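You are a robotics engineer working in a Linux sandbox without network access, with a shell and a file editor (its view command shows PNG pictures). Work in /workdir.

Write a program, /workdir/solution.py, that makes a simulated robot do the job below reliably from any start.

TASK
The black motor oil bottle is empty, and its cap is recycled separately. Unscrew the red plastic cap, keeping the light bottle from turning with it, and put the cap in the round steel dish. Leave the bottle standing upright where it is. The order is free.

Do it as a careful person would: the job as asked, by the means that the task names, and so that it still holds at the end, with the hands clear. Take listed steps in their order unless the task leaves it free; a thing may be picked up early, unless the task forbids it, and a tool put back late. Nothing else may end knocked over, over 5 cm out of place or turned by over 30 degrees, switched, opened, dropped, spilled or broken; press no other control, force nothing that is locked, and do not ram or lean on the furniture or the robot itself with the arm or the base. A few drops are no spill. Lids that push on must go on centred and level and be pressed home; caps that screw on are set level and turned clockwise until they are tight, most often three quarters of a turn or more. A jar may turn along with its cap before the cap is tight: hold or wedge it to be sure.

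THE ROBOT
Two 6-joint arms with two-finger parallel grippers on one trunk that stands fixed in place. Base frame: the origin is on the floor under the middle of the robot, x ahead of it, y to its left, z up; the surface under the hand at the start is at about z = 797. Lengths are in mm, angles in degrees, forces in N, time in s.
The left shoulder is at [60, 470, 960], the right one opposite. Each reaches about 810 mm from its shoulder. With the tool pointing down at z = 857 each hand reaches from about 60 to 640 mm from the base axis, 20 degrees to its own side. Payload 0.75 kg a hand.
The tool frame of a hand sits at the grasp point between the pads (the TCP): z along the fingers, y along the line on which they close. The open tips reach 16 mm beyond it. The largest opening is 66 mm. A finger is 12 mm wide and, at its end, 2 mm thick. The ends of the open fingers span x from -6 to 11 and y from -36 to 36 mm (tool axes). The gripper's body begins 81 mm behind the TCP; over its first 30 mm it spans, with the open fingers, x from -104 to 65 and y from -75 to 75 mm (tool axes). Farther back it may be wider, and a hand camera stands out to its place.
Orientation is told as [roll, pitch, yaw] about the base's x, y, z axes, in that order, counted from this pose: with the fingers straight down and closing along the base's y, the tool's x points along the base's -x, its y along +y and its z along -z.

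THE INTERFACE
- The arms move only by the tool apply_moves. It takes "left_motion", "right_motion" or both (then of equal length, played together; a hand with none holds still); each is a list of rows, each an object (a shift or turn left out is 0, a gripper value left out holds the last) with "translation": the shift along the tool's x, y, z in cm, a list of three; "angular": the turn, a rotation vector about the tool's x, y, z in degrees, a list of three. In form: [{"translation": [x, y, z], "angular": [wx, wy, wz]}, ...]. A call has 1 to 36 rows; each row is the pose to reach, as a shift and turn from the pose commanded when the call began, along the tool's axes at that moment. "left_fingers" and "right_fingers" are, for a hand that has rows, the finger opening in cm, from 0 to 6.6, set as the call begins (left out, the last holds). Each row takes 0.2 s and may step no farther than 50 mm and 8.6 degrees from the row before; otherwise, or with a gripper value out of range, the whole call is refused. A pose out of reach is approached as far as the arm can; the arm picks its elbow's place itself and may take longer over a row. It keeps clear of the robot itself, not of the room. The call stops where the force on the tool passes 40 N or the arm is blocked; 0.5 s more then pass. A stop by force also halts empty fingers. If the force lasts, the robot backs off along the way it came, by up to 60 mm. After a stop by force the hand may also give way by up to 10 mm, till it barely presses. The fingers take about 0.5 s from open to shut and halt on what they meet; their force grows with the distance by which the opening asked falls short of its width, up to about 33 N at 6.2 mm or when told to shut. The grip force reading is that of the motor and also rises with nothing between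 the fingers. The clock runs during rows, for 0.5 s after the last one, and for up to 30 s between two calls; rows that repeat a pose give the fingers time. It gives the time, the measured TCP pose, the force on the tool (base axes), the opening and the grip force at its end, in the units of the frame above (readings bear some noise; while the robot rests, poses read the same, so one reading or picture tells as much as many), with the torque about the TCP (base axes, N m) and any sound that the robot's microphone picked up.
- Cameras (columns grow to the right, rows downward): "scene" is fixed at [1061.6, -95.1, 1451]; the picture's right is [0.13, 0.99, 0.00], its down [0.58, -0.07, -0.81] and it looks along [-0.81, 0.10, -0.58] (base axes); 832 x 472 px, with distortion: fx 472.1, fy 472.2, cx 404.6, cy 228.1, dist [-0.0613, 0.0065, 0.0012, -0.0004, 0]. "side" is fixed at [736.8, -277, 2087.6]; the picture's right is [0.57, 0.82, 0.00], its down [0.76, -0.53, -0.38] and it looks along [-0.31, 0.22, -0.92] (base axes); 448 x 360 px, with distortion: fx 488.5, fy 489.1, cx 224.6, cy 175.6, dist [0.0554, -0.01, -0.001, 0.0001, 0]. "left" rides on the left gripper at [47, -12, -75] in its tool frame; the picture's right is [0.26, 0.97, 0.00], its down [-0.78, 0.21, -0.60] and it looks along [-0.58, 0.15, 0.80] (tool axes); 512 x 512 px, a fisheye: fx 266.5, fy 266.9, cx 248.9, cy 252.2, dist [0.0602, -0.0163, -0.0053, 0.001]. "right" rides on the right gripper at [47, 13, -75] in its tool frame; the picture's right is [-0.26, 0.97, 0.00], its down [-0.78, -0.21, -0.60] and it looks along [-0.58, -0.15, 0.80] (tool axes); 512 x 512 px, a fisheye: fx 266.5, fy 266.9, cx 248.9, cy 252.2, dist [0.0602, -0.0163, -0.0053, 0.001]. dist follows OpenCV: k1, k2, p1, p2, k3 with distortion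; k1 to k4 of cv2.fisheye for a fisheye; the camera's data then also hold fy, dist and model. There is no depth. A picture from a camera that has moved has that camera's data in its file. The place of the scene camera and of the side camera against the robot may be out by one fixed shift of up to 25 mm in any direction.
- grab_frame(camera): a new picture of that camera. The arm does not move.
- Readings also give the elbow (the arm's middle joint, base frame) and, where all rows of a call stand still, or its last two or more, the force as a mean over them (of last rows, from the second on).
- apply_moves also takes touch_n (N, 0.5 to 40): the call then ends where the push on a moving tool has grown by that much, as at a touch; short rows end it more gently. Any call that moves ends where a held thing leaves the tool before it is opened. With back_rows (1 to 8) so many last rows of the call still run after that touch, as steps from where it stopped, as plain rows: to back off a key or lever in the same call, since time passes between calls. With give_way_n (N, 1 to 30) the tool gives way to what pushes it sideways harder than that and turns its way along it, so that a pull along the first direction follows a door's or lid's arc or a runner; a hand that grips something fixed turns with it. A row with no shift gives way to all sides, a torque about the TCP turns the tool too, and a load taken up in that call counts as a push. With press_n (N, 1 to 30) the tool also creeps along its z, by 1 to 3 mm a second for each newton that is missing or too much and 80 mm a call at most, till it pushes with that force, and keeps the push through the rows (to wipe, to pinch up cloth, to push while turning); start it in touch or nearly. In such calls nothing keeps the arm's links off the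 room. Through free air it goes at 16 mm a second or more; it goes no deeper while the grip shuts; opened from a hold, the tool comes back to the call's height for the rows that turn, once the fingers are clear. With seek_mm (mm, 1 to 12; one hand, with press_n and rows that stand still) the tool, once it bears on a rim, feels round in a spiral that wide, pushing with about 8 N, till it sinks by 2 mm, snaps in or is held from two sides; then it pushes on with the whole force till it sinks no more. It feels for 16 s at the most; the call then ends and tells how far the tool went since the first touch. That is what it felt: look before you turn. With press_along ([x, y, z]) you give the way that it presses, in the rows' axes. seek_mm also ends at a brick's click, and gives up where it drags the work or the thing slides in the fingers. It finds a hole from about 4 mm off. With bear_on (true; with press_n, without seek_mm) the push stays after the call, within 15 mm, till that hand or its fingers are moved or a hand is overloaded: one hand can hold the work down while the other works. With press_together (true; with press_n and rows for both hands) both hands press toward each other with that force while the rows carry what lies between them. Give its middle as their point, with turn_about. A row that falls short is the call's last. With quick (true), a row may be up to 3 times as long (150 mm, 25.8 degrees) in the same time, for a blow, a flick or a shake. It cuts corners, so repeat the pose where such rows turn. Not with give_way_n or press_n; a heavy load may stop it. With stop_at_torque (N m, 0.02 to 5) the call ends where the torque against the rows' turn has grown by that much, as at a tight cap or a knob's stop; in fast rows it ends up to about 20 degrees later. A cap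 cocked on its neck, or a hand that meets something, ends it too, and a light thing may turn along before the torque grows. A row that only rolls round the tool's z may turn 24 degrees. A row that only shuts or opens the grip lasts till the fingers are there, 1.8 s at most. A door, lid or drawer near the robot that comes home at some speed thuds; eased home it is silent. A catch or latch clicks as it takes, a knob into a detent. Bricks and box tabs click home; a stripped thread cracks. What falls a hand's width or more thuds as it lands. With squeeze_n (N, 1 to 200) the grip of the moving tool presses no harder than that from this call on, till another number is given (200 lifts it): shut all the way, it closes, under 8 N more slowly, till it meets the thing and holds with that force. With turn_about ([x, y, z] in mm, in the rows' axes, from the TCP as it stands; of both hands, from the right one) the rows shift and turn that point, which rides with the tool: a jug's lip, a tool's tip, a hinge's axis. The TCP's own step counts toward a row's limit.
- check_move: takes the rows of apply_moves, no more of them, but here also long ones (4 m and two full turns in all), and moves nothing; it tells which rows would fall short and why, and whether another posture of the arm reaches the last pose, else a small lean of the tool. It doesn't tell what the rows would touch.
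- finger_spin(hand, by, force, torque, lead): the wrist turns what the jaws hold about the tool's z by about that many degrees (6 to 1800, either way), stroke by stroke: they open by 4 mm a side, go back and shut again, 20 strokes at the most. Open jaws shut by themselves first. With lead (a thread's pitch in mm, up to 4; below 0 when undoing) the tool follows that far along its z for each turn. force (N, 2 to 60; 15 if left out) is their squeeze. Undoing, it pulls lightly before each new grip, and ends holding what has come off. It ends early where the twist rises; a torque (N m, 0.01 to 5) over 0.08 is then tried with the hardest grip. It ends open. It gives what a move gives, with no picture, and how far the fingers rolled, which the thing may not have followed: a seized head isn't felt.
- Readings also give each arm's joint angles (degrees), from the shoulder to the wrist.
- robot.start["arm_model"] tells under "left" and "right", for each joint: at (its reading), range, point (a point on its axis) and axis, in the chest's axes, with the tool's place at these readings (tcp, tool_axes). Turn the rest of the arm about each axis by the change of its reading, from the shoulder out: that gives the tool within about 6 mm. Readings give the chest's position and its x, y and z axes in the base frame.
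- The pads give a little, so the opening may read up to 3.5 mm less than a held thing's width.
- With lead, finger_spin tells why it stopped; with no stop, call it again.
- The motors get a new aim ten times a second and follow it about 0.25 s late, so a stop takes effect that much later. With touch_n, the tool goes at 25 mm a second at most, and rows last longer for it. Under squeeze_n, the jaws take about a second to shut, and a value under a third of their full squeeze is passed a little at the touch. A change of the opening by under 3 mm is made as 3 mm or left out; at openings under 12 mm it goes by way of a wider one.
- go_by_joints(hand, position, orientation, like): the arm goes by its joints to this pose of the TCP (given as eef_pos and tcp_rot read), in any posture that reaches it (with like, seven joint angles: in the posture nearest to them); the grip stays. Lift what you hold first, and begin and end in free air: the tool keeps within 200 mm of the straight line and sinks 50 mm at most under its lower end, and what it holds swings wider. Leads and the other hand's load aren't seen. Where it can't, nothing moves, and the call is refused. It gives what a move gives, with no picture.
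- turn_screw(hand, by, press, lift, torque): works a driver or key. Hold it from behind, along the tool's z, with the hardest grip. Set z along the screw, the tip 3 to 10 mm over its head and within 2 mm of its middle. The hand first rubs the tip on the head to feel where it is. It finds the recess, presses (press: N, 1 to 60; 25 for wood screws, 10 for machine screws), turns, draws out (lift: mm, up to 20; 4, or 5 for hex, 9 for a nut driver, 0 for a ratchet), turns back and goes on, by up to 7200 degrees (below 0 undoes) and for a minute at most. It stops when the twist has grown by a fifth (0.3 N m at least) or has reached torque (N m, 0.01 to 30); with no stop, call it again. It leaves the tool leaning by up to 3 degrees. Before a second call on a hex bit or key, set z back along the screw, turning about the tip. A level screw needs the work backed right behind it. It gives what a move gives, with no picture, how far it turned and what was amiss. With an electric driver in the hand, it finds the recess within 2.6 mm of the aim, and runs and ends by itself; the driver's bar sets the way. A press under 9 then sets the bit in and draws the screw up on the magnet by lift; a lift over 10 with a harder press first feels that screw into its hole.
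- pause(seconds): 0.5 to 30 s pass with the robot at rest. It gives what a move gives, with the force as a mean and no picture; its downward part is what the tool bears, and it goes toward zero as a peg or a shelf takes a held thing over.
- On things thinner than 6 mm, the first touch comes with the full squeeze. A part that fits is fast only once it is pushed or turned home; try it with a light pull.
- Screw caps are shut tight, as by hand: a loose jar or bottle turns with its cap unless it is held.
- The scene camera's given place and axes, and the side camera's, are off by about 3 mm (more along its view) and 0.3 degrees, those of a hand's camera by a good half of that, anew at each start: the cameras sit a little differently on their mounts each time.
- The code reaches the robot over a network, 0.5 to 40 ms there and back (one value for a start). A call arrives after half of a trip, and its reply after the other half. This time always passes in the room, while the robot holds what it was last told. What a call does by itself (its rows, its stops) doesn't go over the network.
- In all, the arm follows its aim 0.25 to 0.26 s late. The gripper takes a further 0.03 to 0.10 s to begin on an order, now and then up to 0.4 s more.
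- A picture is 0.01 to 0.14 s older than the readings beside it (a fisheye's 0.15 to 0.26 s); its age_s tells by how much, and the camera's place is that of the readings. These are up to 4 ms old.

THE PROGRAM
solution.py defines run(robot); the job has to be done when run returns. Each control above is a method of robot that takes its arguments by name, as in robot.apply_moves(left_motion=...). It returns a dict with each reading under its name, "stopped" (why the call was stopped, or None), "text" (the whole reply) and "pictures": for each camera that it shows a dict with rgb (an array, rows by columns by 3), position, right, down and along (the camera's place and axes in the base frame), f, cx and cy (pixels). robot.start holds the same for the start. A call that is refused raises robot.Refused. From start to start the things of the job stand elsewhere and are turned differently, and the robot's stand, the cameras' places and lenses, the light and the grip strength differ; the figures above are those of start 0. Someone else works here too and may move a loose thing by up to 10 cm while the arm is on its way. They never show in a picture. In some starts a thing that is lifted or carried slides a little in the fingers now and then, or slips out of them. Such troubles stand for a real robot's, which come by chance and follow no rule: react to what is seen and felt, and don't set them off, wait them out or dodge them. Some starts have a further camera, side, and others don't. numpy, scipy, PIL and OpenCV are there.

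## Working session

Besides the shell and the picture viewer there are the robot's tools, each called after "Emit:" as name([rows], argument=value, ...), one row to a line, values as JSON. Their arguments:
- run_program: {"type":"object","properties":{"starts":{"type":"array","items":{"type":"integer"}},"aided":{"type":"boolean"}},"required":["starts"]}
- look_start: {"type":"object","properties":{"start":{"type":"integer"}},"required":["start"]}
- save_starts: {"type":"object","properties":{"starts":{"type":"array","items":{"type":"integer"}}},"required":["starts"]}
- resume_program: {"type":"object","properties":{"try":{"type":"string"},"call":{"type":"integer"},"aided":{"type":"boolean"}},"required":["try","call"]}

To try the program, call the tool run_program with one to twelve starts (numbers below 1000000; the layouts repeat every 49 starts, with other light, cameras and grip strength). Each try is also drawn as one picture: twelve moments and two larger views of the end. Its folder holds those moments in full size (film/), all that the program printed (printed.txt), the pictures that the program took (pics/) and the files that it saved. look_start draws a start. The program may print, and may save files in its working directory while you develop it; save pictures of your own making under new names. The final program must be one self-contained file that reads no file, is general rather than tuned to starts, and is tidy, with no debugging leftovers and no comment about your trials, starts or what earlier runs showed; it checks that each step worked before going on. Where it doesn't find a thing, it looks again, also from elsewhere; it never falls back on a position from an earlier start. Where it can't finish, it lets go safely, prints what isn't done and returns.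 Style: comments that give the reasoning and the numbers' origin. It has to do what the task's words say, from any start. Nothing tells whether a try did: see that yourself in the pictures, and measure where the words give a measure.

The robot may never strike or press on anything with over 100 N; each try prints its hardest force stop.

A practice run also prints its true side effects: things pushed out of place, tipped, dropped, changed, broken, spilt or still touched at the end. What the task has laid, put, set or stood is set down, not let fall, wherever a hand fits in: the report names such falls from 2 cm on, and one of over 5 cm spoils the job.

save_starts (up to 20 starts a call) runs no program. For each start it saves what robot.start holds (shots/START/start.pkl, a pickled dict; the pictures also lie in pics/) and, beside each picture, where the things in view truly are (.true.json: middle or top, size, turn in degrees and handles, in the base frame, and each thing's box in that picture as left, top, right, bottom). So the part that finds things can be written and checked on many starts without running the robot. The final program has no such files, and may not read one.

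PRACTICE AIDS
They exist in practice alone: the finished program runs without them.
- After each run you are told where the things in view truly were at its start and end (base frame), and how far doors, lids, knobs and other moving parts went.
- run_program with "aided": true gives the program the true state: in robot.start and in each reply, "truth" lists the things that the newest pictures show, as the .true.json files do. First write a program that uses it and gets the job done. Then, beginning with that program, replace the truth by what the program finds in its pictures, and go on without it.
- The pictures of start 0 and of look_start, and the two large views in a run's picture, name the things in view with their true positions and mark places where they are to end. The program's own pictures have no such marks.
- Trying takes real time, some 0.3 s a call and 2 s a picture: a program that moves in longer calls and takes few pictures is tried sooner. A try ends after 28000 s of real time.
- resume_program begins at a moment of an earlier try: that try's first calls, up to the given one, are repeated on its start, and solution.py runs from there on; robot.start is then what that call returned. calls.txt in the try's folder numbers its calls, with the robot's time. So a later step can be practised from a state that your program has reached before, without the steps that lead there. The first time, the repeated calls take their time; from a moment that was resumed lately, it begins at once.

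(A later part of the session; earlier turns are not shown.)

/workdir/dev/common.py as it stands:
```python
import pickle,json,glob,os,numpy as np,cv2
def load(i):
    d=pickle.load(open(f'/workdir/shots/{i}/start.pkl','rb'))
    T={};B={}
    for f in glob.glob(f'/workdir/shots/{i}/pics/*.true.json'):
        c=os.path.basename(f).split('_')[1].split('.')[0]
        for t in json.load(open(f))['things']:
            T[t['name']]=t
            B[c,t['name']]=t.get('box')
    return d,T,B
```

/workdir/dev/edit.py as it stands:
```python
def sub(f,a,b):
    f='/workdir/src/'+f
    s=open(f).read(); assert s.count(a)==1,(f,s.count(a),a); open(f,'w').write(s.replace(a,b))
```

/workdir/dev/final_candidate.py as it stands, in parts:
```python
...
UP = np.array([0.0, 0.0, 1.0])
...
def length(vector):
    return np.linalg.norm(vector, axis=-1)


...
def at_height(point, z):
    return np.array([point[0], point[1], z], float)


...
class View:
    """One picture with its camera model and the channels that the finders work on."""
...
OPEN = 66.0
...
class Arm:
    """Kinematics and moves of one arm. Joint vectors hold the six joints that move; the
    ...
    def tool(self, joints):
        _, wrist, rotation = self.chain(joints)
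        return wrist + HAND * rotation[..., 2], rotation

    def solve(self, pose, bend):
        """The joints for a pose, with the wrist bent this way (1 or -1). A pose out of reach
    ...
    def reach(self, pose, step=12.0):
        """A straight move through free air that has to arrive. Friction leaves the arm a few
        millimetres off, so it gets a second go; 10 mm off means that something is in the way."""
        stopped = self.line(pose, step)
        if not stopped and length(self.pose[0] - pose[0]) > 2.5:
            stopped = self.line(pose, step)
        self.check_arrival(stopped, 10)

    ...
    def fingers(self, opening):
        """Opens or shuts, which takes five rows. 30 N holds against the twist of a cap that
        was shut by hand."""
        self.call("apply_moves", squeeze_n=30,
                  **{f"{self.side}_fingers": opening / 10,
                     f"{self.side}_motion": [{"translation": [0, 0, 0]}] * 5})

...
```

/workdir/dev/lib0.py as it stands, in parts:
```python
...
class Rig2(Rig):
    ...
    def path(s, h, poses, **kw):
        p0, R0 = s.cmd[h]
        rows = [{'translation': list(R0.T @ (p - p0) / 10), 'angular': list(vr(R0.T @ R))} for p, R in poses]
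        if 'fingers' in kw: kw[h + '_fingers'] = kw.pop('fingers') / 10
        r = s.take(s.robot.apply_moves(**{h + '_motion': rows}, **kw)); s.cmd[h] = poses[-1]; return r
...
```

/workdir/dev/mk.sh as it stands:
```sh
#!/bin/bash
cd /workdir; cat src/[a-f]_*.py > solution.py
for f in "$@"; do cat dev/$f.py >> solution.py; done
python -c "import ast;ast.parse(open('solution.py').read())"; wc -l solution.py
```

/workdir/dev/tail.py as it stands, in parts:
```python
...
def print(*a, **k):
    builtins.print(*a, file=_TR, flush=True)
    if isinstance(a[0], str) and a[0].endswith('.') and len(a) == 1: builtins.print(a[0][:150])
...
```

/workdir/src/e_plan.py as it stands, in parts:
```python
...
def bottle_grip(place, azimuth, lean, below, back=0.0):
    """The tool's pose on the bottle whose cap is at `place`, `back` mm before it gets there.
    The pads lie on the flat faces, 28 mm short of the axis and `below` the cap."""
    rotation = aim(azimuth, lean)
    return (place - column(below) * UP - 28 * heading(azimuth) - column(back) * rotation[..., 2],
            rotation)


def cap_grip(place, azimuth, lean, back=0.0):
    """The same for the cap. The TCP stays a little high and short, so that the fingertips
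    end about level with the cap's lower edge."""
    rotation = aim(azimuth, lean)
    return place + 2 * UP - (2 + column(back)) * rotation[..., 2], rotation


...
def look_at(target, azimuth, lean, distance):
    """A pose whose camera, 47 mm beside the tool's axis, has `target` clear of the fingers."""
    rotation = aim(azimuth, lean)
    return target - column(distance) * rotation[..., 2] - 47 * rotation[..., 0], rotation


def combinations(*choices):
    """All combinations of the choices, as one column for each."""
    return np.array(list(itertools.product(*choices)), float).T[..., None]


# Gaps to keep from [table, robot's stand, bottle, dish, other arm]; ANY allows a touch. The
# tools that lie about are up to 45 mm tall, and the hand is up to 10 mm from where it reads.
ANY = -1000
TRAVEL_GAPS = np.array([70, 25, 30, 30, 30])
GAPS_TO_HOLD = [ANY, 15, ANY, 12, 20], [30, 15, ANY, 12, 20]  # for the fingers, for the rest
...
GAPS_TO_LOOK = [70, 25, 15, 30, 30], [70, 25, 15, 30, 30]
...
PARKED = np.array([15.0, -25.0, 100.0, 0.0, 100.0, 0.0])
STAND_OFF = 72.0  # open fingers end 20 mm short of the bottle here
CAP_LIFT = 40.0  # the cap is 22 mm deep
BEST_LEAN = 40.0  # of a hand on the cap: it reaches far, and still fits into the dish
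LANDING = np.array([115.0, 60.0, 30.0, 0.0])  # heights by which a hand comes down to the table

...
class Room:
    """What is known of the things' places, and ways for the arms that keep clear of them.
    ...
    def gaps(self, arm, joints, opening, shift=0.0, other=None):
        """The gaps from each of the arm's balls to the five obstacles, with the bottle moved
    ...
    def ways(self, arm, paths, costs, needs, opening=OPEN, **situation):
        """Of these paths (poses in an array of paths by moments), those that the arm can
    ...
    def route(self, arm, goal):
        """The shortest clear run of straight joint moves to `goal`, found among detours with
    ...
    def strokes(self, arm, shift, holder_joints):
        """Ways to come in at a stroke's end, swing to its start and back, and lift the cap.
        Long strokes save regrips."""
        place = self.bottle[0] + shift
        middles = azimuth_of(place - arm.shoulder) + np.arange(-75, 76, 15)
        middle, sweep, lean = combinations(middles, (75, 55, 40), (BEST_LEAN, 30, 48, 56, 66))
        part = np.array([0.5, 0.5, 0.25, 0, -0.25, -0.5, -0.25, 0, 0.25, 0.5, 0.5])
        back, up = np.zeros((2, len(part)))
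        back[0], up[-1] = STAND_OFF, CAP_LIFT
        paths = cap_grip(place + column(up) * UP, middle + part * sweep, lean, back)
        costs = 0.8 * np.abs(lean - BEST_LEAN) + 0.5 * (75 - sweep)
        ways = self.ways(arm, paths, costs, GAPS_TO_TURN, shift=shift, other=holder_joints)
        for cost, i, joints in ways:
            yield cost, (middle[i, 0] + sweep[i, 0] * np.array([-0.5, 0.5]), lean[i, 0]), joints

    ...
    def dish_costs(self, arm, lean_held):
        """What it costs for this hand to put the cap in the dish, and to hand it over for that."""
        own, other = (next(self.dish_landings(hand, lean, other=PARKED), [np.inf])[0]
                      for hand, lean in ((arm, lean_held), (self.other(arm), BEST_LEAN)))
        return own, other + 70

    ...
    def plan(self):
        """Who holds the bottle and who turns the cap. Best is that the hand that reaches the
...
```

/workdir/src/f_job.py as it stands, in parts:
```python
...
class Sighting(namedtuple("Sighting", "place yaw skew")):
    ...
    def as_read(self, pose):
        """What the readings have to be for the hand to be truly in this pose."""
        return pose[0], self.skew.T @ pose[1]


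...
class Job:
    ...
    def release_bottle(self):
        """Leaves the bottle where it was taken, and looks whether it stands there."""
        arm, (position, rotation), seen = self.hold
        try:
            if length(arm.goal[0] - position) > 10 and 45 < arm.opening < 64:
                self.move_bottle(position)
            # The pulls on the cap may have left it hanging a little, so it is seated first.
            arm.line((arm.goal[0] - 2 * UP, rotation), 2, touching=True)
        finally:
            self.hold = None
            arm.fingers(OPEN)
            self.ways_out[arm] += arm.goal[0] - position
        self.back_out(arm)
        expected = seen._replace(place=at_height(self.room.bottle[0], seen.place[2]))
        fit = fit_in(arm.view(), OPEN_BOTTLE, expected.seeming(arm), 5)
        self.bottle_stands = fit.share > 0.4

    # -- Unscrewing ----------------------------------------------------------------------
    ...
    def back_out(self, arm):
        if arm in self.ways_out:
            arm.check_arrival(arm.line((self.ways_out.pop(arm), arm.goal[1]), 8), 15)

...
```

View /workdir/dev/look_252822.png

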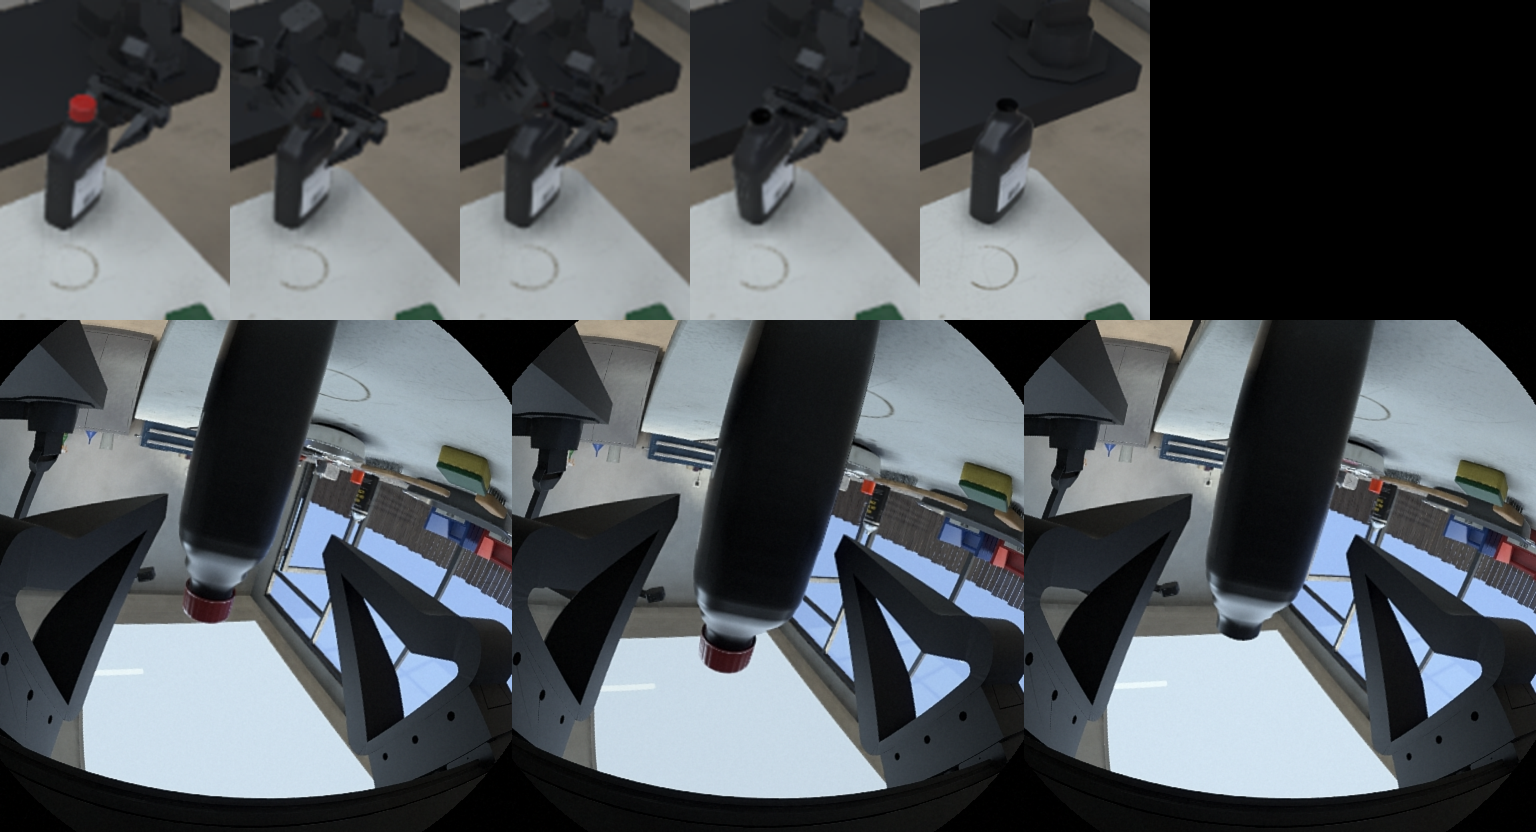

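```bash
cd /workdir && sed -n 116,150p runs/022_start252822/calls.txt; cat > solution.py <<'E'
import numpy as np
def run(robot):
    s = robot.start
    for k in ('time','left_eef_pos','left_tcp_rot','left_wrist_force','left_gripper_width','right_eef_pos','right_wrist_force','right_gripper_width'):
        print(k, s.get(k), end='; ')
    print()
    for t in robot.grab_frame(camera='side')['truth']:
        if t['name'] in ('motor oil bottle', 'lid'): print(t['name'], t['centre'], t.get('yaw'), t.get('tilt'))
E
```

```text
116 127.1 s apply_moves
117 128.5 s apply_moves
118 130.2 s apply_moves
119 131.2 s pause
120 131.3 s grab_frame
121 134.0 s apply_moves
122 135.1 s pause
123 135.1 s grab_frame
124 136.2 s apply_moves
125 138.0 s apply_moves
126 140.3 s apply_moves
127 141.8 s apply_moves
128 143.2 s apply_moves
129 144.3 s apply_moves
130 145.4 s go_by_joints
131 146.5 s go_by_joints
132 147.6 s pause
133 147.6 s grab_frame
134 149.0 s go_by_joints
135 150.1 s pause
136 150.1 s grab_frame
137 152.8 s apply_moves
138 154.6 s apply_moves
139 155.5 s apply_moves
140 156.5 s apply_moves
141 158.0 s apply_moves
142 161.9 s apply_moves
143 163.3 s go_by_joints
144 164.7 s go_by_joints
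145 166.5 s apply_moves
146 167.6 s apply_moves
147 169.3 s apply_moves
148 172.1 s apply_moves
149 173.1 s pause
150 173.2 s grab_frame
```

Emit:
resume_program(try="022_start252822", call=145, aided=true)

```text
start 252822: the program ran to its end; ended at 167 s after 1 calls; force stops 0; side effects: oil is still touched; picture: runs/024_start252822/film.png
truly, at the start (base frame, mm): motor oil bottle middle [345.0, 123.0, 908.0], turned -68.0 degrees; lid middle [345.0, 123.0, 1012.0], turned -68.0 degrees; steel parts dish middle [620.0, -124.0, 818.0], turned 59.0 degrees
truly, at the end (base frame, mm): motor oil bottle middle [345.0, 116.0, 915.0], turned -67.0 degrees; lid middle [622.0, -124.0, 822.0], turned -176.0 degrees; steel parts dish middle [620.0, -124.0, 818.0], turned 59.0 degrees; sponge middle [660.0, 130.0, 813.0]
truly, parts that move: lockout tail cap turns from 0 (shut) to 90 (open) degrees: 0 at the start, 0 to 0 on the way, 0 at the end
time 166.5; left_eef_pos [325.4, 139.9, 903.8]; left_tcp_rot [3.5, -74.0, -73.6]; left_wrist_force [0.5, 0.1, 3.6]; left_gripper_width 54.0; right_eef_pos [286.6, -410.1, 1136.2]; right_wrist_force [5.8, 2.6, 3.5]; right_gripper_width 66.1; 
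motor oil bottle [345.0, 116.0, 915.0] -67.0 11
lid [622.0, -124.0, 822.0] -176.0 0
```

Emit:
resume_program(try="022_start252822", call=126, aided=true)

```text
start 252822: the program ran to its end; ended at 140 s after 1 calls; force stops 0; side effects: oil is still touched; oil/cap is still touched; picture: runs/025_start252822/film.png
truly, at the start (base frame, mm): motor oil bottle middle [345.0, 123.0, 908.0], turned -68.0 degrees; lid middle [345.0, 123.0, 1012.0], turned -68.0 degrees; steel parts dish middle [620.0, -124.0, 818.0], turned 59.0 degrees
truly, at the end (base frame, mm): motor oil bottle middle [344.0, 119.0, 913.0], turned -67.0 degrees; lid middle [344.0, 115.0, 1020.0], turned -145.0 degrees; steel parts dish middle [620.0, -124.0, 818.0], turned 59.0 degrees; sponge middle [660.0, 130.0, 813.0]
time 140.3; left_eef_pos [324.3, 141.5, 899.1]; left_tcp_rot [2.7, -73.1, -72.9]; left_wrist_force [0.0, 0.8, 1.5]; left_gripper_width 54.0; right_eef_pos [349.3, 114.0, 1036.3]; right_wrist_force [-15.7, -20.5, -6.0]; right_gripper_width 37.6; 
motor oil bottle [344.0, 119.0, 913.0] -67.0 2
lid [344.0, 115.0, 1020.0] -145.0 2
```

Emit:
resume_program(try="022_start252822", call=128, aided=true)

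```text
start 252822: the program ran to its end; ended at 143 s after 1 calls; force stops 0; side effects: oil is still touched; oil/cap is still touched; picture: runs/026_start252822/film.png
truly, at the start (base frame, mm): motor oil bottle middle [345.0, 123.0, 908.0], turned -68.0 degrees; lid middle [345.0, 123.0, 1012.0], turned -68.0 degrees; steel parts dish middle [620.0, -124.0, 818.0], turned 59.0 degrees
truly, at the end (base frame, mm): motor oil bottle middle [344.0, 119.0, 912.0], turned -67.0 degrees; lid middle [347.0, 116.0, 1041.0], turned -145.0 degrees; steel parts dish middle [620.0, -124.0, 818.0], turned 59.0 degrees; sponge middle [660.0, 130.0, 813.0]
time 143.2; left_eef_pos [324.4, 141.5, 898.9]; left_tcp_rot [2.4, -73.1, -72.5]; left_wrist_force [-0.1, 0.7, 1.4]; left_gripper_width 54.0; right_eef_pos [351.1, 114.0, 1057.9]; right_wrist_force [-11.6, -15.8, -7.8]; right_gripper_width 37.6; 
motor oil bottle [344.0, 119.0, 912.0] -67.0 2
lid [347.0, 116.0, 1041.0] -145.0 2
```

Emit:
resume_program(try="022_start252822", call=130, aided=true)

```text
start 252822: the program ran to its end; ended at 145 s after 1 calls; force stops 0; side effects: oil is still touched; oil/cap is still touched; picture: runs/027_start252822/film.png
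truly, at the start (base frame, mm): motor oil bottle middle [345.0, 123.0, 908.0], turned -68.0 degrees; lid middle [345.0, 123.0, 1012.0], turned -68.0 degrees; steel parts dish middle [620.0, -124.0, 818.0], turned 59.0 degrees
truly, at the end (base frame, mm): motor oil bottle middle [346.0, 115.0, 915.0], turned -67.0 degrees; lid middle [427.0, 11.0, 1029.0], turned -158.0 degrees; steel parts dish middle [620.0, -124.0, 818.0], turned 59.0 degrees; sponge middle [660.0, 130.0, 813.0]
time 145.4; left_eef_pos [325.9, 139.3, 904.0]; left_tcp_rot [3.1, -74.1, -73.2]; left_wrist_force [1.7, -1.6, 3.8]; left_gripper_width 54.0; right_eef_pos [431.3, 11.0, 1045.1]; right_wrist_force [17.7, 17.2, 3.1]; right_gripper_width 37.6; 
motor oil bottle [346.0, 115.0, 915.0] -67.0 12
lid [427.0, 11.0, 1029.0] -158.0 4
```

Emit:
resume_program(try="022_start252822", call=146, aided=true)

```text
start 252822: the program ran to its end; ended at 168 s after 1 calls; force stops 0; side effects: oil is still touched; picture: runs/028_start252822/film.png
truly, at the start (base frame, mm): motor oil bottle middle [345.0, 123.0, 908.0], turned -68.0 degrees; lid middle [345.0, 123.0, 1012.0], turned -68.0 degrees; steel parts dish middle [620.0, -124.0, 818.0], turned 59.0 degrees
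truly, at the end (base frame, mm): motor oil bottle middle [345.0, 117.0, 914.0], turned -67.0 degrees; lid middle [622.0, -124.0, 822.0], turned -176.0 degrees; steel parts dish middle [620.0, -124.0, 818.0], turned 59.0 degrees; sponge middle [660.0, 130.0, 813.0]
time 167.6; left_eef_pos [325.2, 140.8, 903.5]; left_tcp_rot [3.1, -74.1, -73.2]; left_wrist_force [3.6, -3.6, 12.7]; left_gripper_width 54.0; right_eef_pos [286.8, -410.1, 1136.1]; right_wrist_force [6.5, 2.5, 3.5]; right_gripper_width 66.1; 
motor oil bottle [345.0, 117.0, 914.0] -67.0 11
lid [622.0, -124.0, 822.0] -176.0 0
```

Emit:
resume_program(try="022_start252822", call=129, aided=true)

```text
start 252822: the program ran to its end; ended at 144 s after 1 calls; force stops 0; side effects: oil is still touched; oil/cap is still touched; picture: runs/029_start252822/film.png
truly, at the start (base frame, mm): motor oil bottle middle [345.0, 123.0, 908.0], turned -68.0 degrees; lid middle [345.0, 123.0, 1012.0], turned -68.0 degrees; steel parts dish middle [620.0, -124.0, 818.0], turned 59.0 degrees
truly, at the end (base frame, mm): motor oil bottle middle [344.0, 119.0, 912.0], turned -67.0 degrees; lid middle [346.0, 119.0, 1051.0], turned -145.0 degrees; steel parts dish middle [620.0, -124.0, 818.0], turned 59.0 degrees; sponge middle [660.0, 130.0, 813.0]
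time 144.3; left_eef_pos [324.3, 141.5, 898.8]; left_tcp_rot [2.4, -73.1, -72.5]; left_wrist_force [-0.2, 0.7, 1.3]; left_gripper_width 54.0; right_eef_pos [349.4, 117.8, 1067.7]; right_wrist_force [-15.5, -23.2, -9.0]; right_gripper_width 37.6; 
motor oil bottle [344.0, 119.0, 912.0] -67.0 2
lid [346.0, 119.0, 1051.0] -145.0 2
```

```bash
cd /workdir && cat dev/t_plan.py; cat dev/edit.py; ls shots | wc -l; grep -h -A3 "PULL True" runs/0[12]*/trace.txt | cut -c1-120 | grep -E "follow|travel" | head -40
```

```text
import sys,time,glob; sys.path.insert(0,'dev')
from common import *
exec(''.join(open(f).read() for f in sorted(glob.glob('src/[a-e]_*.py'))))
np.set_printoptions(precision=0,suppress=True,linewidth=200)
def setq(arm,q):
    arm.readings[arm.side+'_joint angles']=np.insert(q,2,0)
for i in map(int,sys.argv[1:]) if sys.argv[1:] else range(36):
    d,T,B=load(i); t0=time.time()
    arms=[Arm(None,s,d) for s in ('left','right')]; room=Room(arms)
    for a in arms: room.route(a,PARKED); setq(a,PARKED)
    room.views=[View(d['pictures'][c]) for c in ('scene','side')]
    room.bottle=(np.array(T['lid']['centre']),T['motor oil bottle']['yaw']); room.dish=at_height(T['steel parts dish']['centre'],811)
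    try:
        p=room.plan()
        if p is None: raise Trouble('none')
        s='%2d %3.0f %s lean %s q%s sh%s | %s %d q%s'%(i,p.cost,p.holder.side[0],np.array(p.hold[1:]),p.hold_joints,p.shift[:2],p.stroke[0]-azimuth_of(room.bottle[0]+p.shift-p.capper.shoulder),p.stroke[1],p.stroke_joints)
        l=next(room.dish_landings(p.capper if np.less(*room.dish_costs(p.capper,p.stroke[1])) else p.holder,p.stroke[1],other=PARKED),None)
        s+=' | %s '%('dish' if np.less(*room.dish_costs(p.capper,p.stroke[1])) else 'HAND')+('none' if l is None else '%3.0f off %.0f up %.0f lean %d q4 %.0f'%(l[0],length((l[1][0]-room.dish)[:2]),l[1][0][2]-822,l[1][2],l[2][-1][2]))
        print(s,'%.1fs'%(time.time()-t0))
    except Trouble as e: print(i,e)
def sub(f,a,b):
    f='/workdir/src/'+f
    s=open(f).read(); assert s.count(a)==1,(f,s.count(a),a); open(f,'w').write(s.replace(a,b))
36
  t132 r follow at [ 350.8  154.6 1060.2] e [-1.1  0.5  3.3] [-0.1 -0.3  0.2] F 9 q4 48 w 37.7 
  t134 r travel at [ 579.1 -143.4  940.9] e [0.4 0.  0.7] [-0.3 -0.3  0.2] F 5 q4 73 w 37.7 
  t97 l follow at [ 413.8  114.4 1053.6] e [-0.9 -0.1  1.1] [-0.3  0.2 -0.3] F 9 q4 94 w 37.7 
  t98 r follow at [391.7 100.9 906.6] e [1.6 1.  3.6] [ 0.5 -0.2 -0.3] F 14 q4 83 w 54.2 
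  t115 r follow at [ 426.1   32.  1048.8] e [ 0.1  1.3 -0.1] [ 0.2 -0.3  0.4] F 23 q4 66 w 38.4 
  t117 r travel at [ 575.2 -141.5  941.9] e [-0.7  0.5  1.5] [-0.2 -0.2  0.3] F 6 q4 82 w 37.7 
  t108 r follow at [ 470.6   54.6 1054.1] e [-0.2 -0.8  1.4] [-0.  -0.5 -0.1] F 8 q4 53 w 38.3 
  t110 r travel at [ 629.1 -248.   940.9] e [ 0.4 -1.2  0.7] [-0.3 -0.2  0.1] F 5 q4 74 w 38.3 
  t99 r follow at [ 454.   -25.2 1049.3] e [ 1.4 -2.  -2.6] [-0.3 -0.2 -0.1] F 22 q4 53 w 38.0 
  t101 r travel at [ 616.7 -157.7  942.8] e [-0.2 -0.4  2.3] [-0.3 -0.4  0.2] F 5 q4 66 w 38.0 
  t129 r follow at [ 409.5   88.  1050. ] e [ 1.9 -1.  -5.1] [-0.5 -0.  -0. ] F 7 q4 52 w 38.4 
  t131 r travel at [577.8 -91.7 942.4] e [ 0.3 -0.   2. ] [-0.  -0.2  0.2] F 7 q4 71 w 37.9 
  t99 r follow at [ 368.    35.9 1045.6] e [ 2.7 -1.   1. ] [ 0.1 -0.3 -0. ] F 10 q4 43 w 38.3 
  t101 r travel at [543.6 -87.8 942.2] e [-0.  -0.2  1.7] [-0.2 -0.1  0.1] F 8 q4 74 w 38.0 
  t130 r follow at [ 371.8   98.1 1055.3] e [ 0.3 -1.4  2.2] [ 0.1 -0.3 -0.1] F 13 q4 57 w 37.8 
  t133 r travel at [ 614.4 -137.4  942.5] e [-0.3  0.   2.1] [-0.2 -0.2  0.2] F 5 q4 69 w 37.8 
  t96 l follow at [ 270.6  204.2 1058.8] e [-1.2  0.9  1.4] [-0.2  0.1  0.2] F 10 q4 126 w 37.8 
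  t98 r follow at [281.5 163.8 908.2] e [-0.5  0.2  1.3] [0.3 0.2 0.1] F 15 q4 79 w 54.0 
  t132 r follow at [ 439.5   48.9 1060.2] e [ 0.2 -1.7  2.3] [-0.2 -0.1 -0.2] F 14 q4 54 w 37.9 
  t134 r travel at [ 564.2 -141.7  942.1] e [-0.7 -0.1  1.6] [-0.1 -0.3  0. ] F 6 q4 79 w 37.9 
  t127 r follow at [ 336.7   69.6 1057.9] e [ 2.9 -2.2  0.1] [-0.3 -0.4 -0.1] F 26 q4 52 w 37.8 
  t129 r travel at [ 561.5 -195.2  943.4] e [-0.2  0.8  2.9] [-0.1 -0.1  0.3] F 14 q4 88 w 37.8 
  t113 l follow at [ 448.9  157.5 1057.8] e [-2.  -1.  -1.3] [-0.2  0.2 -0.1] F 9 q4 87 w 38.1 o [429.4 150.2 902.7] 
  t115 r follow at [428.2 149.  902.7] e [ 0.8 -0.7  2.3] [ 0.1 -0.  -0.1] F 7 q4 39 w 53.9 o [ 449.   157.5 1059. ] 
  t114 r follow at [ 434.6   72.4 1048.9] e [ 1.1 -1.3  0.9] [-0.2 -0.5 -0. ] F 10 q4 55 w 38.2 o [418.2 104.3 891.9] 
  t116 r travel at [ 574.7 -207.5  941.6] e [ 0.8 -0.1  1.4] [-0.6 -0.1  0.1] F 6 q4 84 w 37.8 o [418.2 104.3 891.8] 
  t128 l follow at [ 510.4   76.7 1049.9] e [-1.3  1.  -4.5] [-0.   0.5  0.2] F 9 q4 66 w 38.4 o [480.3  59.  909.5] 
  t130 r follow at [479.9  58.3 909.5] e [-0.6  2.3  2.5] [ 0.3 -0.3  0.2] F 9 q4 86 w 54.0 o [ 510.3   76.3 1050.9] 
  t105 r follow at [ 429.1   16.2 1052.6] e [ 2.2 -2.1  1. ] [-0.2 -0.3 -0.2] F 30 q4 51 w 38.0 o [414.5  41.1 894.7] 
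  t107 r travel at [ 617.  -243.9  942.1] e [-0.3  0.5  1.6] [ 0.2 -0.1  0.1] F 8 q4 79 w 37.6 o [414.6  41.2 894.7] 
  t105 l follow at [ 452.3   67.9 1050.4] e [-3.3 -0.4 -1.7] [ 0.1  0.4 -0.2] F 11 q4 79 w 38.0 o [426.6  52.8 908. ] 
  t106 r follow at [426.3  52.2 907.6] e [0.6 1.2 3.8] [ 0.5 -0.4  0.1] F 9 q4 95 w 54.1 o [ 452.3   67.9 1051.5] 
  t98 r follow at [ 376.9   36.  1050.8] e [ 0.6 -1.1 -0.3] [-0.1 -0.4 -0.1] F 27 q4 55 w 38.1 o [399.9  64.4 912. ] 
  t100 r travel at [547.8 -43.5 942. ] e [-0.2 -0.4  1.5] [-0.3 -0.   0.2] F 7 q4 66 w 38.1 o [400.1  64.5 912.2] 
  t114 l follow at [ 418.1   72.7 1055.9] e [-0.5  1.   0.7] [-0.1  0.3 -0. ] F 9 q4 86 w 38.1 o [401.6  52.7 898.1] 
  t117 l travel at [564.3  66.5 939.5] e [-0.1  0.7 -0.7] [ 0.4 -0.2  0. ] F 22 q4 61 w 38.1 o [401.7  52.7 898.1] 
  t130 r follow at [ 426.3   72.  1051. ] e [ 1.8 -1.3  2. ] [-0.1 -0.2 -0.3] F 14 q4 52 w 37.6 o [402.3  65.4 908.5] 
  t132 r travel at [ 675.4 -181.2  942.7] e [-0.2  0.2  2.5] [ 0.  -0.2  0.1] F 8 q4 68 w 37.6 o [402.3  65.3 908.5] 
  t115 r follow at [ 384.6   25.8 1052.5] e [ 1.5 -1.6  2.3] [ 0.2 -0.4 -0.3] F 27 q4 52 w 37.8 o [348.6  18.4 907.2] 
  t117 r travel at [ 595.  -109.   941.7] e [-0.5  0.3  1.2] [-0.2 -0.   0.2] F 6 q4 67 w 37.8 o [348.7  18.4 907.2] 
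```

Emit:
save_starts(starts=[36,37,38,39,40,41,42,43,44,45,46,47,48])

```text
shots/36: start.pkl, pics/000_scene.true.json, pics/000_right.true.json, pics/000_left.true.json, pics/000_side.true.json
shots/37: start.pkl, pics/000_scene.true.json, pics/000_right.true.json, pics/000_left.true.json, pics/000_side.true.json
shots/38: start.pkl, pics/000_scene.true.json, pics/000_right.true.json, pics/000_left.true.json, pics/000_side.true.json
shots/39: start.pkl, pics/000_scene.true.json, pics/000_right.true.json, pics/000_left.true.json, pics/000_side.true.json
shots/40: start.pkl, pics/000_scene.true.json, pics/000_right.true.json, pics/000_left.true.json, pics/000_side.true.json
shots/41: start.pkl, pics/000_scene.true.json, pics/000_right.true.json, pics/000_left.true.json, pics/000_side.true.json
shots/42: start.pkl, pics/000_scene.true.json, pics/000_right.true.json, pics/000_left.true.json, pics/000_side.true.json
shots/43: start.pkl, pics/000_scene.true.json, pics/000_right.true.json, pics/000_left.true.json, pics/000_side.true.json
shots/44: start.pkl, pics/000_scene.true.json, pics/000_right.true.json, pics/000_left.true.json, pics/000_side.true.json
shots/45: start.pkl, pics/000_scene.true.json, pics/000_right.true.json, pics/000_left.true.json, pics/000_side.true.json
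shots/46: start.pkl, pics/000_scene.true.json, pics/000_right.true.json, pics/000_left.true.json, pics/000_side.true.json
shots/47: start.pkl, pics/000_scene.true.json, pics/000_right.true.json, pics/000_left.true.json, pics/000_side.true.json
shots/48: start.pkl, pics/000_scene.true.json, pics/000_right.true.json, pics/000_left.true.json, pics/000_side.true.json
```

```bash
cd /workdir && cp dev/final_candidate.py solution.py && cat dev/common.py && cp -r src dev/src_before_clip_fix
```

```text
import pickle,json,glob,os,numpy as np,cv2
def load(i):
    d=pickle.load(open(f'/workdir/shots/{i}/start.pkl','rb'))
    T={};B={}
    for f in glob.glob(f'/workdir/shots/{i}/pics/*.true.json'):
        c=os.path.basename(f).split('_')[1].split('.')[0]
        for t in json.load(open(f))['things']:
            T[t['name']]=t
            B[c,t['name']]=t.get('box')
    return d,T,B
```

```bash
cd /workdir && python - <<'E'
import sys; sys.path.insert(0,'dev')
from edit import sub
sub('e_plan.py','''# tools that lie about are up to 45 mm tall, and the hand is up to 10 mm from where it reads.
ANY = -1000
TRAVEL_GAPS = np.array([70, 25, 30, 30, 30])''','''# tools that lie about are up to 45 mm tall, and the hand is up to 15 mm from where it reads.
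# The light bottle tips at a touch, so a travelling hand gives it the widest berth.
ANY = -1000
TRAVEL_GAPS = np.array([70, 25, 45, 30, 30])''')
sub('e_plan.py','''CAP_LIFT = 40.0  # the cap is 22 mm deep
''','''CAP_LIFT = 40.0  # the cap is 22 mm deep
CAP_RETREAT = 45.0  # along the fingers after the lift: cap and neck are 36 mm in radius together
''')
sub('e_plan.py','''        """Ways to come in at a stroke's end, swing to its start and back, and lift the cap.
        Long strokes save regrips."""''','''        """Ways to come in at a stroke's end, swing to its start and back, lift the cap and
        draw it back. Long strokes save regrips."""''')
sub('e_plan.py','''0, 0.25, 0.5, 0.5])
        back, up = np.zeros((2, len(part)))
        back[0], up[-1] = STAND_OFF, CAP_LIFT''','''0, 0.25, 0.5, 0.5, 0.5])
        back, up = np.zeros((2, len(part)))
        back[0], up[-2:], back[-1] = STAND_OFF, CAP_LIFT, CAP_RETREAT''')
sub('f_job.py','''                self.back_out(arm)
                return
            arm.fingers(OPEN)''','''                self.back_out(arm)
                # The soft arm dips in a move by the joints, which must not begin over the neck.
                arm.reach(end.as_read(cap_grip(end.place + CAP_LIFT * UP, last, lean, CAP_RETREAT)))
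                return
            arm.fingers(OPEN)''')
E
cat > dev/t_chain.py <<'E'
import sys,time,glob; sys.path.insert(0,'dev')
from common import *
src=sys.argv[1]; seed=int(sys.argv[2])
exec(''.join(open(f).read() for f in sorted(glob.glob(src+'/[a-e]_*.py'))))
np.set_printoptions(precision=0,suppress=True,linewidth=200)
def setq(arm,q,w=None):
    arm.readings[arm.side+'_joint angles']=np.insert(q,2,0)
    if w: arm.readings[arm.side+'_gripper_width']=w
def go(room,arm,q,tag,out):
    try: c=room.route(arm,q)
    except Trouble: out.append(tag+':NONE'); setq(arm,q); return
    J=np.concatenate([np.linspace(c[i],c[i+1],40) for i in range(3)])
    d=room.doubt; room.doubt=0
    g=room.gaps(arm,J,arm.opening)[...,2].min(); room.doubt=d
    L=length(np.diff(arm.tool(J)[0],axis=0)).sum()
    out.append('%s:%3.0f/%3.0f'%(tag,g,L)); setq(arm,q)
for i in range(49):
    d,T,B=load(i); rng=np.random.default_rng(i+100*seed); out=[]
    arms=[Arm(None,s,d) for s in ('left','right')]; room=Room(arms)
    for a in arms: go(room,a,PARKED,'p',[])
    room.views=[View(d['pictures'][c]) for c in ('scene','side')]
    e=lambda: rng.uniform(-12,12,3)*(1,1,0)*(seed>0)
    room.bottle=(np.array(T['lid']['centre'])+e(),T['motor oil bottle']['yaw']+e()[0]/3); room.dish=at_height(T['steel parts dish']['centre']+e(),811)
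    p=room.plan()
    if p is None: print(i,'NOPLAN'); continue
    room.doubt=25
    place,yaw=room.bottle
    turned, lean = combinations(np.arange(-180, 180, 20), (50, 38, 26))
    paths = look_at(place - 97 * UP, p.hold[0] + turned, lean, 122 / np.cos(np.radians(lean)))
    w=next(room.ways(p.holder, paths, 0.5*np.abs(turned)+(50-lean), GAPS_TO_LOOK),None)
    if w: go(room,p.holder,w[2][0],'surv',out)
    else: out.append('surv:NOWAY')
    room.doubt=0
    go(room,p.holder,p.hold_joints,'hold',out)
    hj=p.holder.solve(bottle_grip(place+p.shift,*p.hold),np.sign(p.hold_joints[4])); setq(p.holder,hj,54)
    room.bottle=(place+p.shift,yaw)
    go(room,p.capper,p.stroke_joints,'cap',out)
    (b,l),lean=p.stroke
    setq(p.capper,p.capper.solve(cap_grip(place+p.shift+CAP_LIFT*UP+rng.uniform(-8,15,3)*(seed>0),l,lean,globals().get('CAP_RETREAT',0)),np.sign(p.stroke_joints[4])),38)
    own,oth=room.dish_costs(p.capper,lean)
    land=room.dish_landings if own<oth else room.handover_landings
    way=next(land(p.capper,lean),None); rel=False
    def release():
        room.bottle=(place,yaw); setq(p.holder,p.hold_joints,66); go(room,p.holder,PARKED,'hpark',out)
    if way is None: release(); rel=True; way=next(land(p.capper,lean),None)
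    if way is None: out.append('NOLAND')
    else:
        go(room,p.capper,way[2][0],'dish' if own<oth else 'HAND',out); setq(p.capper,way[2][0],54)
        go(room,p.capper,PARKED,'cpark',out)
    if not rel: release()
    print('%2d %3.0f %s sh%3.0f sw%2.0f l%2.0f'%(i,p.cost,p.holder.side[0],length(p.shift),l-b,lean),*out)
E
(python dev/t_chain.py dev/src_before_clip_fix 0 > /tmp/old0.txt 2>&1 & python dev/t_chain.py src 0 > /tmp/new0.txt 2>&1; wait); paste -d'\n' /tmp/old0.txt /tmp/new0.txt
```

```text
 0  55 l sh  0 sw40 l40 surv: 93/282 hold: 24/201 cap: 45/449 dish: 19/279 cpark: 70/495 hpark: 24/380
 0  55 l sh  0 sw40 l40 surv: 93/282 hold: 24/201 cap: 45/449 dish: 54/281 cpark: 70/495 hpark: 24/380
 1  88 l sh  0 sw40 l56 surv: 93/169 hold: 24/478 cap: 39/517 dish: 20/409 cpark:267/462 hpark: 24/389
 1  88 l sh  0 sw40 l56 surv: 93/169 hold: 24/478 cap: 39/517 dish: 43/362 cpark:242/455 hpark: 24/389
 2  86 l sh  0 sw40 l48 surv: 79/348 hold: 26/226 cap: 40/470 dish: 19/321 cpark:159/470 hpark: 26/482
 2  86 l sh  0 sw40 l48 surv: 79/348 hold: 26/226 cap: 40/470 dish: 48/300 cpark:159/470 hpark: 26/482
 3  59 l sh  0 sw55 l40 surv: 82/398 hold: 24/230 cap: 42/425 dish: 19/300 cpark:115/470 hpark: 24/507
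 3  59 l sh  0 sw55 l40 surv: 82/398 hold: 24/230 cap: 42/425 dish: 53/300 cpark:115/470 hpark: 24/507
 4  64 l sh  0 sw40 l48 surv: 93/249 hold: 24/211 cap: 40/473 dish: 19/388 cpark:219/486 hpark: 24/333
 4  64 l sh  0 sw40 l48 surv: 93/249 hold: 24/211 cap: 40/473 dish: 50/367 cpark:219/486 hpark: 24/340
 5  38 l sh  0 sw75 l40 surv: 93/252 hold: 24/180 cap: 42/456 dish: 19/359 cpark:179/468 hpark: 24/414
 5  38 l sh  0 sw75 l40 surv: 93/252 hold: 24/180 cap: 42/456 dish: 41/329 cpark:179/468 hpark: 24/414
 6 109 r sh  0 sw75 l40 surv: 93/506 hold: 24/391 cap: 43/195 hpark: 24/625 HAND: 19/336 cpark: 30/535
 6 109 r sh  0 sw75 l40 surv: 93/506 hold: 24/391 cap: 43/195 hpark: 24/625 HAND: 41/343 cpark: 42/540
 7  64 l sh  0 sw40 l48 surv: 93/280 hold: 24/398 cap: 42/447 dish: 19/309 cpark:133/446 hpark: 24/436
 7  64 l sh  0 sw40 l48 surv: 93/280 hold: 24/398 cap: 42/447 dish: 47/288 cpark:133/446 hpark: 24/436
 8 246 l sh120 sw40 l40 surv: 93/249 hold: 24/208 cap: 44/422 dish: 19/332 cpark:118/498 hpark: 24/351
 8 246 l sh120 sw40 l40 surv: 93/249 hold: 24/208 cap: 44/422 dish: 54/328 cpark:118/498 hpark: 24/351
 9  47 l sh  0 sw55 l40 surv: 93/264 hold: 24/193 cap: 46/456 dish: 19/394 cpark:234/411 hpark: 22/378
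 9  47 l sh  0 sw55 l40 surv: 93/264 hold: 24/193 cap: 46/456 dish: 45/371 cpark:234/411 hpark: 22/378
10 105 r sh  0 sw75 l40 surv: 93/478 hold: 24/326 cap: 42/291 hpark: 24/559 HAND: 19/259 cpark: 35/518
10 105 r sh  0 sw75 l40 surv: 93/478 hold: 24/343 cap: 42/291 hpark: 24/559 HAND: 42/282 cpark: 39/568
11 249 l sh180 sw55 l48 surv: 93/270 hold: 24/224 cap: 40/443 dish: 19/322 cpark:140/447 hpark: 24/348
11 249 l sh180 sw55 l48 surv: 93/270 hold: 24/224 cap: 40/443 dish: 49/298 cpark:142/449 hpark: 24/348
12  81 l sh  0 sw55 l56 surv: 93/313 hold: 26/202 cap: 40/449 dish: 20/376 cpark:230/452 hpark: 25/414
12  81 l sh  0 sw55 l56 surv: 93/313 hold: 26/202 cap: 40/449 dish: 47/344 cpark:230/452 hpark: 25/414
13  78 r sh  0 sw75 l40 surv: 90/462 hold: 24/200 cap: 41/310 dish: 19/376 cpark:127/523 hpark: 24/561
13  78 r sh  0 sw75 l40 surv: 90/462 hold: 24/200 cap: 41/310 dish: 41/372 cpark:127/523 hpark: 24/561
14  61 l sh  0 sw55 l40 surv: 87/439 hold: 26/196 cap: 42/396 dish: 19/293 cpark:109/460 hpark: 26/555
14  61 l sh  0 sw55 l40 surv: 87/439 hold: 26/247 cap: 42/396 dish: 53/292 cpark:109/460 hpark: 26/601
15 241 l sh120 sw40 l40 surv: 84/305 hold: 26/202 cap: 45/447 dish: 19/327 cpark:175/449 hpark: 26/439
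15 241 l sh120 sw40 l40 surv: 84/305 hold: 26/223 cap: 45/447 dish: 50/313 cpark:175/449 hpark: 26/439
16  87 l sh  0 sw55 l56 surv: 92/331 hold: 25/435 cap: 38/454 dish: 20/359 cpark:218/411 hpark: 26/585
16  87 l sh  0 sw55 l56 surv: 92/331 hold: 26/504 cap: 38/454 dish: 44/310 cpark:218/411 hpark: 26/609
17 116 r sh  0 sw55 l40 surv: 93/436 hold: 24/185 cap: 42/377 hpark: 24/506 HAND: 19/270 cpark: 51/526
17 116 r sh  0 sw55 l40 surv: 93/436 hold: 24/185 cap: 42/377 hpark: 24/506 HAND: 53/275 cpark: 51/526
18  46 l sh  0 sw75 l48 surv: 93/317 hold: 24/203 cap: 40/409 dish: 19/381 cpark:220/433 hpark: 24/401
18  46 l sh  0 sw75 l48 surv: 93/317 hold: 24/203 cap: 40/409 dish: 41/349 cpark:220/433 hpark: 24/401
19 111 r sh  0 sw75 l40 surv: 93/424 hold: 24/223 cap: 42/352 hpark: 24/489 HAND: 19/261 cpark: 27/532
19 111 r sh  0 sw75 l40 surv: 93/424 hold: 24/223 cap: 42/352 hpark: 24/489 HAND: 48/274 cpark: 41/540
20  49 l sh  0 sw75 l40 surv: 90/302 hold: 24/188 cap: 46/425 dish: 19/304 cpark: 64/505 hpark: 24/404
20  49 l sh  0 sw75 l40 surv: 90/302 hold: 24/230 cap: 46/425 dish: 51/257 cpark: 64/505 hpark: 24/404
21  60 r sh  0 sw75 l40 surv: 93/401 hold: 24/196 cap: 46/340 dish: 19/342 cpark: 31/482 hpark: 24/466
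21  60 r sh  0 sw75 l40 surv: 93/401 hold: 24/196 cap: 46/340 dish: 39/327 cpark: 38/498 hpark: 24/466
22 120 l sh  0 sw40 l48 surv: 80/371 hold: 26/232 cap: 41/459 dish: 19/397 cpark:215/494 hpark: 26/505
22 120 l sh  0 sw40 l48 surv: 80/371 hold: 26/232 cap: 41/459 dish: 50/381 cpark:215/494 hpark: 26/505
23 262 l sh160 sw40 l40 surv: 91/266 hold: 24/217 cap: 43/439 dish: 19/325 cpark:127/484 hpark: 24/379
23 262 l sh160 sw40 l40 surv: 91/266 hold: 24/223 cap: 43/439 dish: 53/319 cpark:127/484 hpark: 24/389
24  60 l sh  0 sw75 l48 surv: 93/431 hold: 25/406 cap: 40/391 dish: 19/304 cpark:124/446 hpark: 26/579
24  60 l sh  0 sw75 l48 surv: 93/431 hold: 26/436 cap: 40/391 dish: 50/292 cpark:124/446 hpark: 26/579
25  69 l sh  0 sw40 l40 surv: 64/344 hold: 24/216 cap: 43/473 dish: 19/343 cpark:138/498 hpark: 24/450
25  69 l sh  0 sw40 l40 surv: 80/348 hold: 24/216 cap: 43/473 dish: 53/336 cpark:138/498 hpark: 24/450
26 124 r sh  0 sw75 l40 surv: 82/338 hold: 24/455 cap: 40/461 HAND: 19/261 cpark:113/362 hpark: 24/599
26 124 r sh  0 sw75 l40 surv: 82/338 hold: 24/455 cap: 46/462 HAND: 54/264 cpark:113/362 hpark: 24/645
27  82 l sh  0 sw55 l56 surv: 93/339 hold: 26/305 cap: 39/440 dish: 20/335 cpark:170/449 hpark: 26/453
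27  82 l sh  0 sw55 l56 surv: 93/339 hold: 26/305 cap: 39/440 dish: 46/301 cpark:170/449 hpark: 26/460
28  34 l sh  0 sw75 l40 surv: 93/336 hold: 24/196 cap: 42/392 dish: 19/335 cpark:135/465 hpark: 24/410
28  34 l sh  0 sw75 l40 surv: 93/336 hold: 24/234 cap: 42/392 dish: 53/330 cpark:135/465 hpark: 24/410
29 139 r sh  0 sw75 l48 surv: 93/360 hold: 26/331 cap: 40/447 HAND: 19/264 cpark:123/355 hpark: 26/501
29 139 r sh  0 sw75 l48 surv: 93/360 hold: 26/391 cap: 45/448 HAND: 51/260 cpark:123/355 hpark: 26/501
30 117 r sh  0 sw75 l40 surv: 93/418 hold: 24/190 cap: 42/342 hpark: 24/493 HAND: 19/297 cpark: 37/518
30 117 r sh  0 sw75 l40 surv: 93/418 hold: 24/190 cap: 42/342 hpark: 24/493 HAND: 52/272 cpark: 42/522
31  71 l sh  0 sw55 l56 surv: 93/192 hold: 24/383 cap: 39/488 dish: 20/428 cpark:279/459 hpark: 24/345
31  71 l sh  0 sw55 l56 surv: 93/192 hold: 24/383 cap: 39/488 dish: 43/397 cpark:279/459 hpark: 24/345
32 103 l sh  0 sw40 l48 surv: 93/304 hold: 24/195 cap: 42/451 dish: 19/363 cpark:164/492 hpark: 24/388
32 103 l sh  0 sw40 l48 surv: 93/304 hold: 24/195 cap: 42/451 dish: 50/349 cpark:164/492 hpark: 24/388
33  36 l sh  0 sw75 l40 surv: 90/326 hold: 24/234 cap: 42/381 dish: 19/254 cpark: 67/439 hpark: 24/420
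33  36 l sh  0 sw75 l40 surv: 90/326 hold: 24/234 cap: 42/381 dish: 53/265 cpark: 67/439 hpark: 24/420
34  54 l sh  0 sw75 l40 surv: 86/408 hold: 26/235 cap: 42/416 dish: 19/286 cpark:102/464 hpark: 26/537
34  54 l sh  0 sw75 l40 surv: 86/408 hold: 26/235 cap: 42/416 dish: 53/282 cpark:102/464 hpark: 26/537
35 122 r sh  0 sw75 l40 surv: 90/448 hold: 24/183 cap: 44/379 hpark: 24/555 HAND: 19/263 cpark: 33/557
35 122 r sh  0 sw75 l40 surv: 90/448 hold: 24/274 cap: 44/379 hpark: 24/555 HAND: 53/269 cpark: 50/578
36  54 l sh  0 sw75 l40 surv: 91/344 hold: 24/431 cap: 44/425 dish: 19/386 cpark:208/456 hpark: 23/527
36  54 l sh  0 sw75 l40 surv: 91/344 hold: 24/431 cap: 44/425 dish: 41/356 cpark:208/456 hpark: 23/527
37 151 l sh  0 sw40 l56 surv: 93/246 hold: 24/210 cap: 39/504 dish: 20/401 cpark:255/421 hpark: 23/367
37 151 l sh  0 sw40 l56 surv: 93/246 hold: 24/210 cap: 39/504 dish: 42/358 cpark:255/421 hpark: 23/367
38 411 l sh180 sw55 l48 surv: 88/239 hold: 24/148 cap: 41/467 HAND: 19/282 cpark:134/377 hpark: 24/320
38 411 l sh180 sw55 l48 surv: 88/239 hold: 24/148 cap: 41/467 HAND: 41/255 cpark:134/377 hpark: 24/320
39 165 l sh  0 sw40 l56 surv: 93/207 hold: 24/182 cap: 41/522 dish: 20/409 cpark:239/473 hpark: 23/340
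39 165 l sh  0 sw40 l56 surv: 93/207 hold: 24/182 cap: 41/522 dish: 45/366 cpark:239/473 hpark: 23/340
40 127 l sh  0 sw40 l66 surv: 93/163 hold: 23/192 cap: 43/536 dish: 21/434 cpark:273/468 hpark: 24/329
40 127 l sh  0 sw40 l66 surv: 93/163 hold: 23/192 cap: 43/536 dish: 41/402 cpark:273/468 hpark: 24/329
41 126 r sh  0 sw40 l40 surv: 93/330 hold: 24/287 cap: 42/440 HAND: 19/270 cpark:125/380 hpark: 22/436
41 126 r sh  0 sw40 l40 surv: 93/330 hold: 24/287 cap: 42/440 HAND: 46/231 cpark:125/380 hpark: 22/436
42 173 l sh  0 sw40 l66 surv: 93/242 hold: 24/434 cap: 40/515 dish: 21/415 cpark:277/418 hpark: 24/448
42 173 l sh  0 sw40 l66 surv: 93/242 hold: 24/434 cap: 40/515 dish: 42/384 cpark:277/418 hpark: 24/448
43 239 l sh160 sw75 l48 surv: 93/181 hold: 24/204 cap: 40/439 dish: 19/388 cpark:200/491 hpark: 24/281
43 239 l sh160 sw75 l48 surv: 93/181 hold: 24/204 cap: 40/439 dish: 50/363 cpark:200/491 hpark: 24/281
44  92 l sh  0 sw40 l48 surv: 93/249 hold: 24/357 cap: 43/461 dish: 19/326 cpark:115/508 hpark: 24/390
44  92 l sh  0 sw40 l48 surv: 93/249 hold: 24/357 cap: 43/461 dish: 50/315 cpark:115/508 hpark: 24/390
45 244 l sh 80 sw55 l48 surv: 93/238 hold: 24/354 cap: 43/438 dish: 19/359 cpark:157/499 hpark: 24/383
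45 244 l sh 80 sw55 l48 surv: 93/238 hold: 24/354 cap: 43/438 dish: 50/347 cpark:157/499 hpark: 24/383
46  67 l sh  0 sw55 l56 surv: 93/221 hold: 24/206 cap: 38/482 dish: 20/444 cpark:281/459 hpark: 24/315
46  67 l sh  0 sw55 l56 surv: 93/221 hold: 24/206 cap: 38/482 dish: 46/410 cpark:281/459 hpark: 24/315
47 120 r sh  0 sw75 l40 surv: 90/498 hold: 24/311 cap: 43/304 HAND: 19/326 cpark:106/474 hpark: 24/635
47 120 r sh  0 sw75 l40 surv: 90/498 hold: 24/311 cap: 43/304 HAND: 51/301 cpark:106/474 hpark: 24/635
48 160 l sh  0 sw40 l56 surv: 93/286 hold: 24/278 cap: 43/482 dish: 20/314 cpark:126/502 hpark: 24/404
48 160 l sh  0 sw40 l56 surv: 93/286 hold: 24/278 cap: 43/482 dish: 45/289 cpark:126/502 hpark: 24/404
```

```bash
cd /workdir && python - <<'E'
import sys; sys.path.insert(0,'dev')
from edit import sub
sub('e_plan.py','gives it the widest berth.','gives it a wide berth.')
sub('f_job.py','# The soft arm dips in a move by the joints, which must not begin over the neck.','# A move by the joints strays from its line, so it must not begin over the neck.')
E
(python dev/t_chain.py src 1 > /tmp/new1.txt 2>&1 & python dev/t_chain.py src 2 > /tmp/new2.txt 2>&1; wait); grep -c . /tmp/new1.txt /tmp/new2.txt; grep -E "NO|Error" /tmp/new1.txt /tmp/new2.txt; grep -ohE "(dish|HAND): *[0-9]+" /tmp/new1.txt /tmp/new2.txt | grep -oE "[0-9]+" | sort -n | head -5; dev/mk.sh tail; awk 'length>100' src/*.py | wc -l
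```

```text
/tmp/new1.txt:49
/tmp/new2.txt:49
38
39
39
39
40
1532 solution.py
0
```

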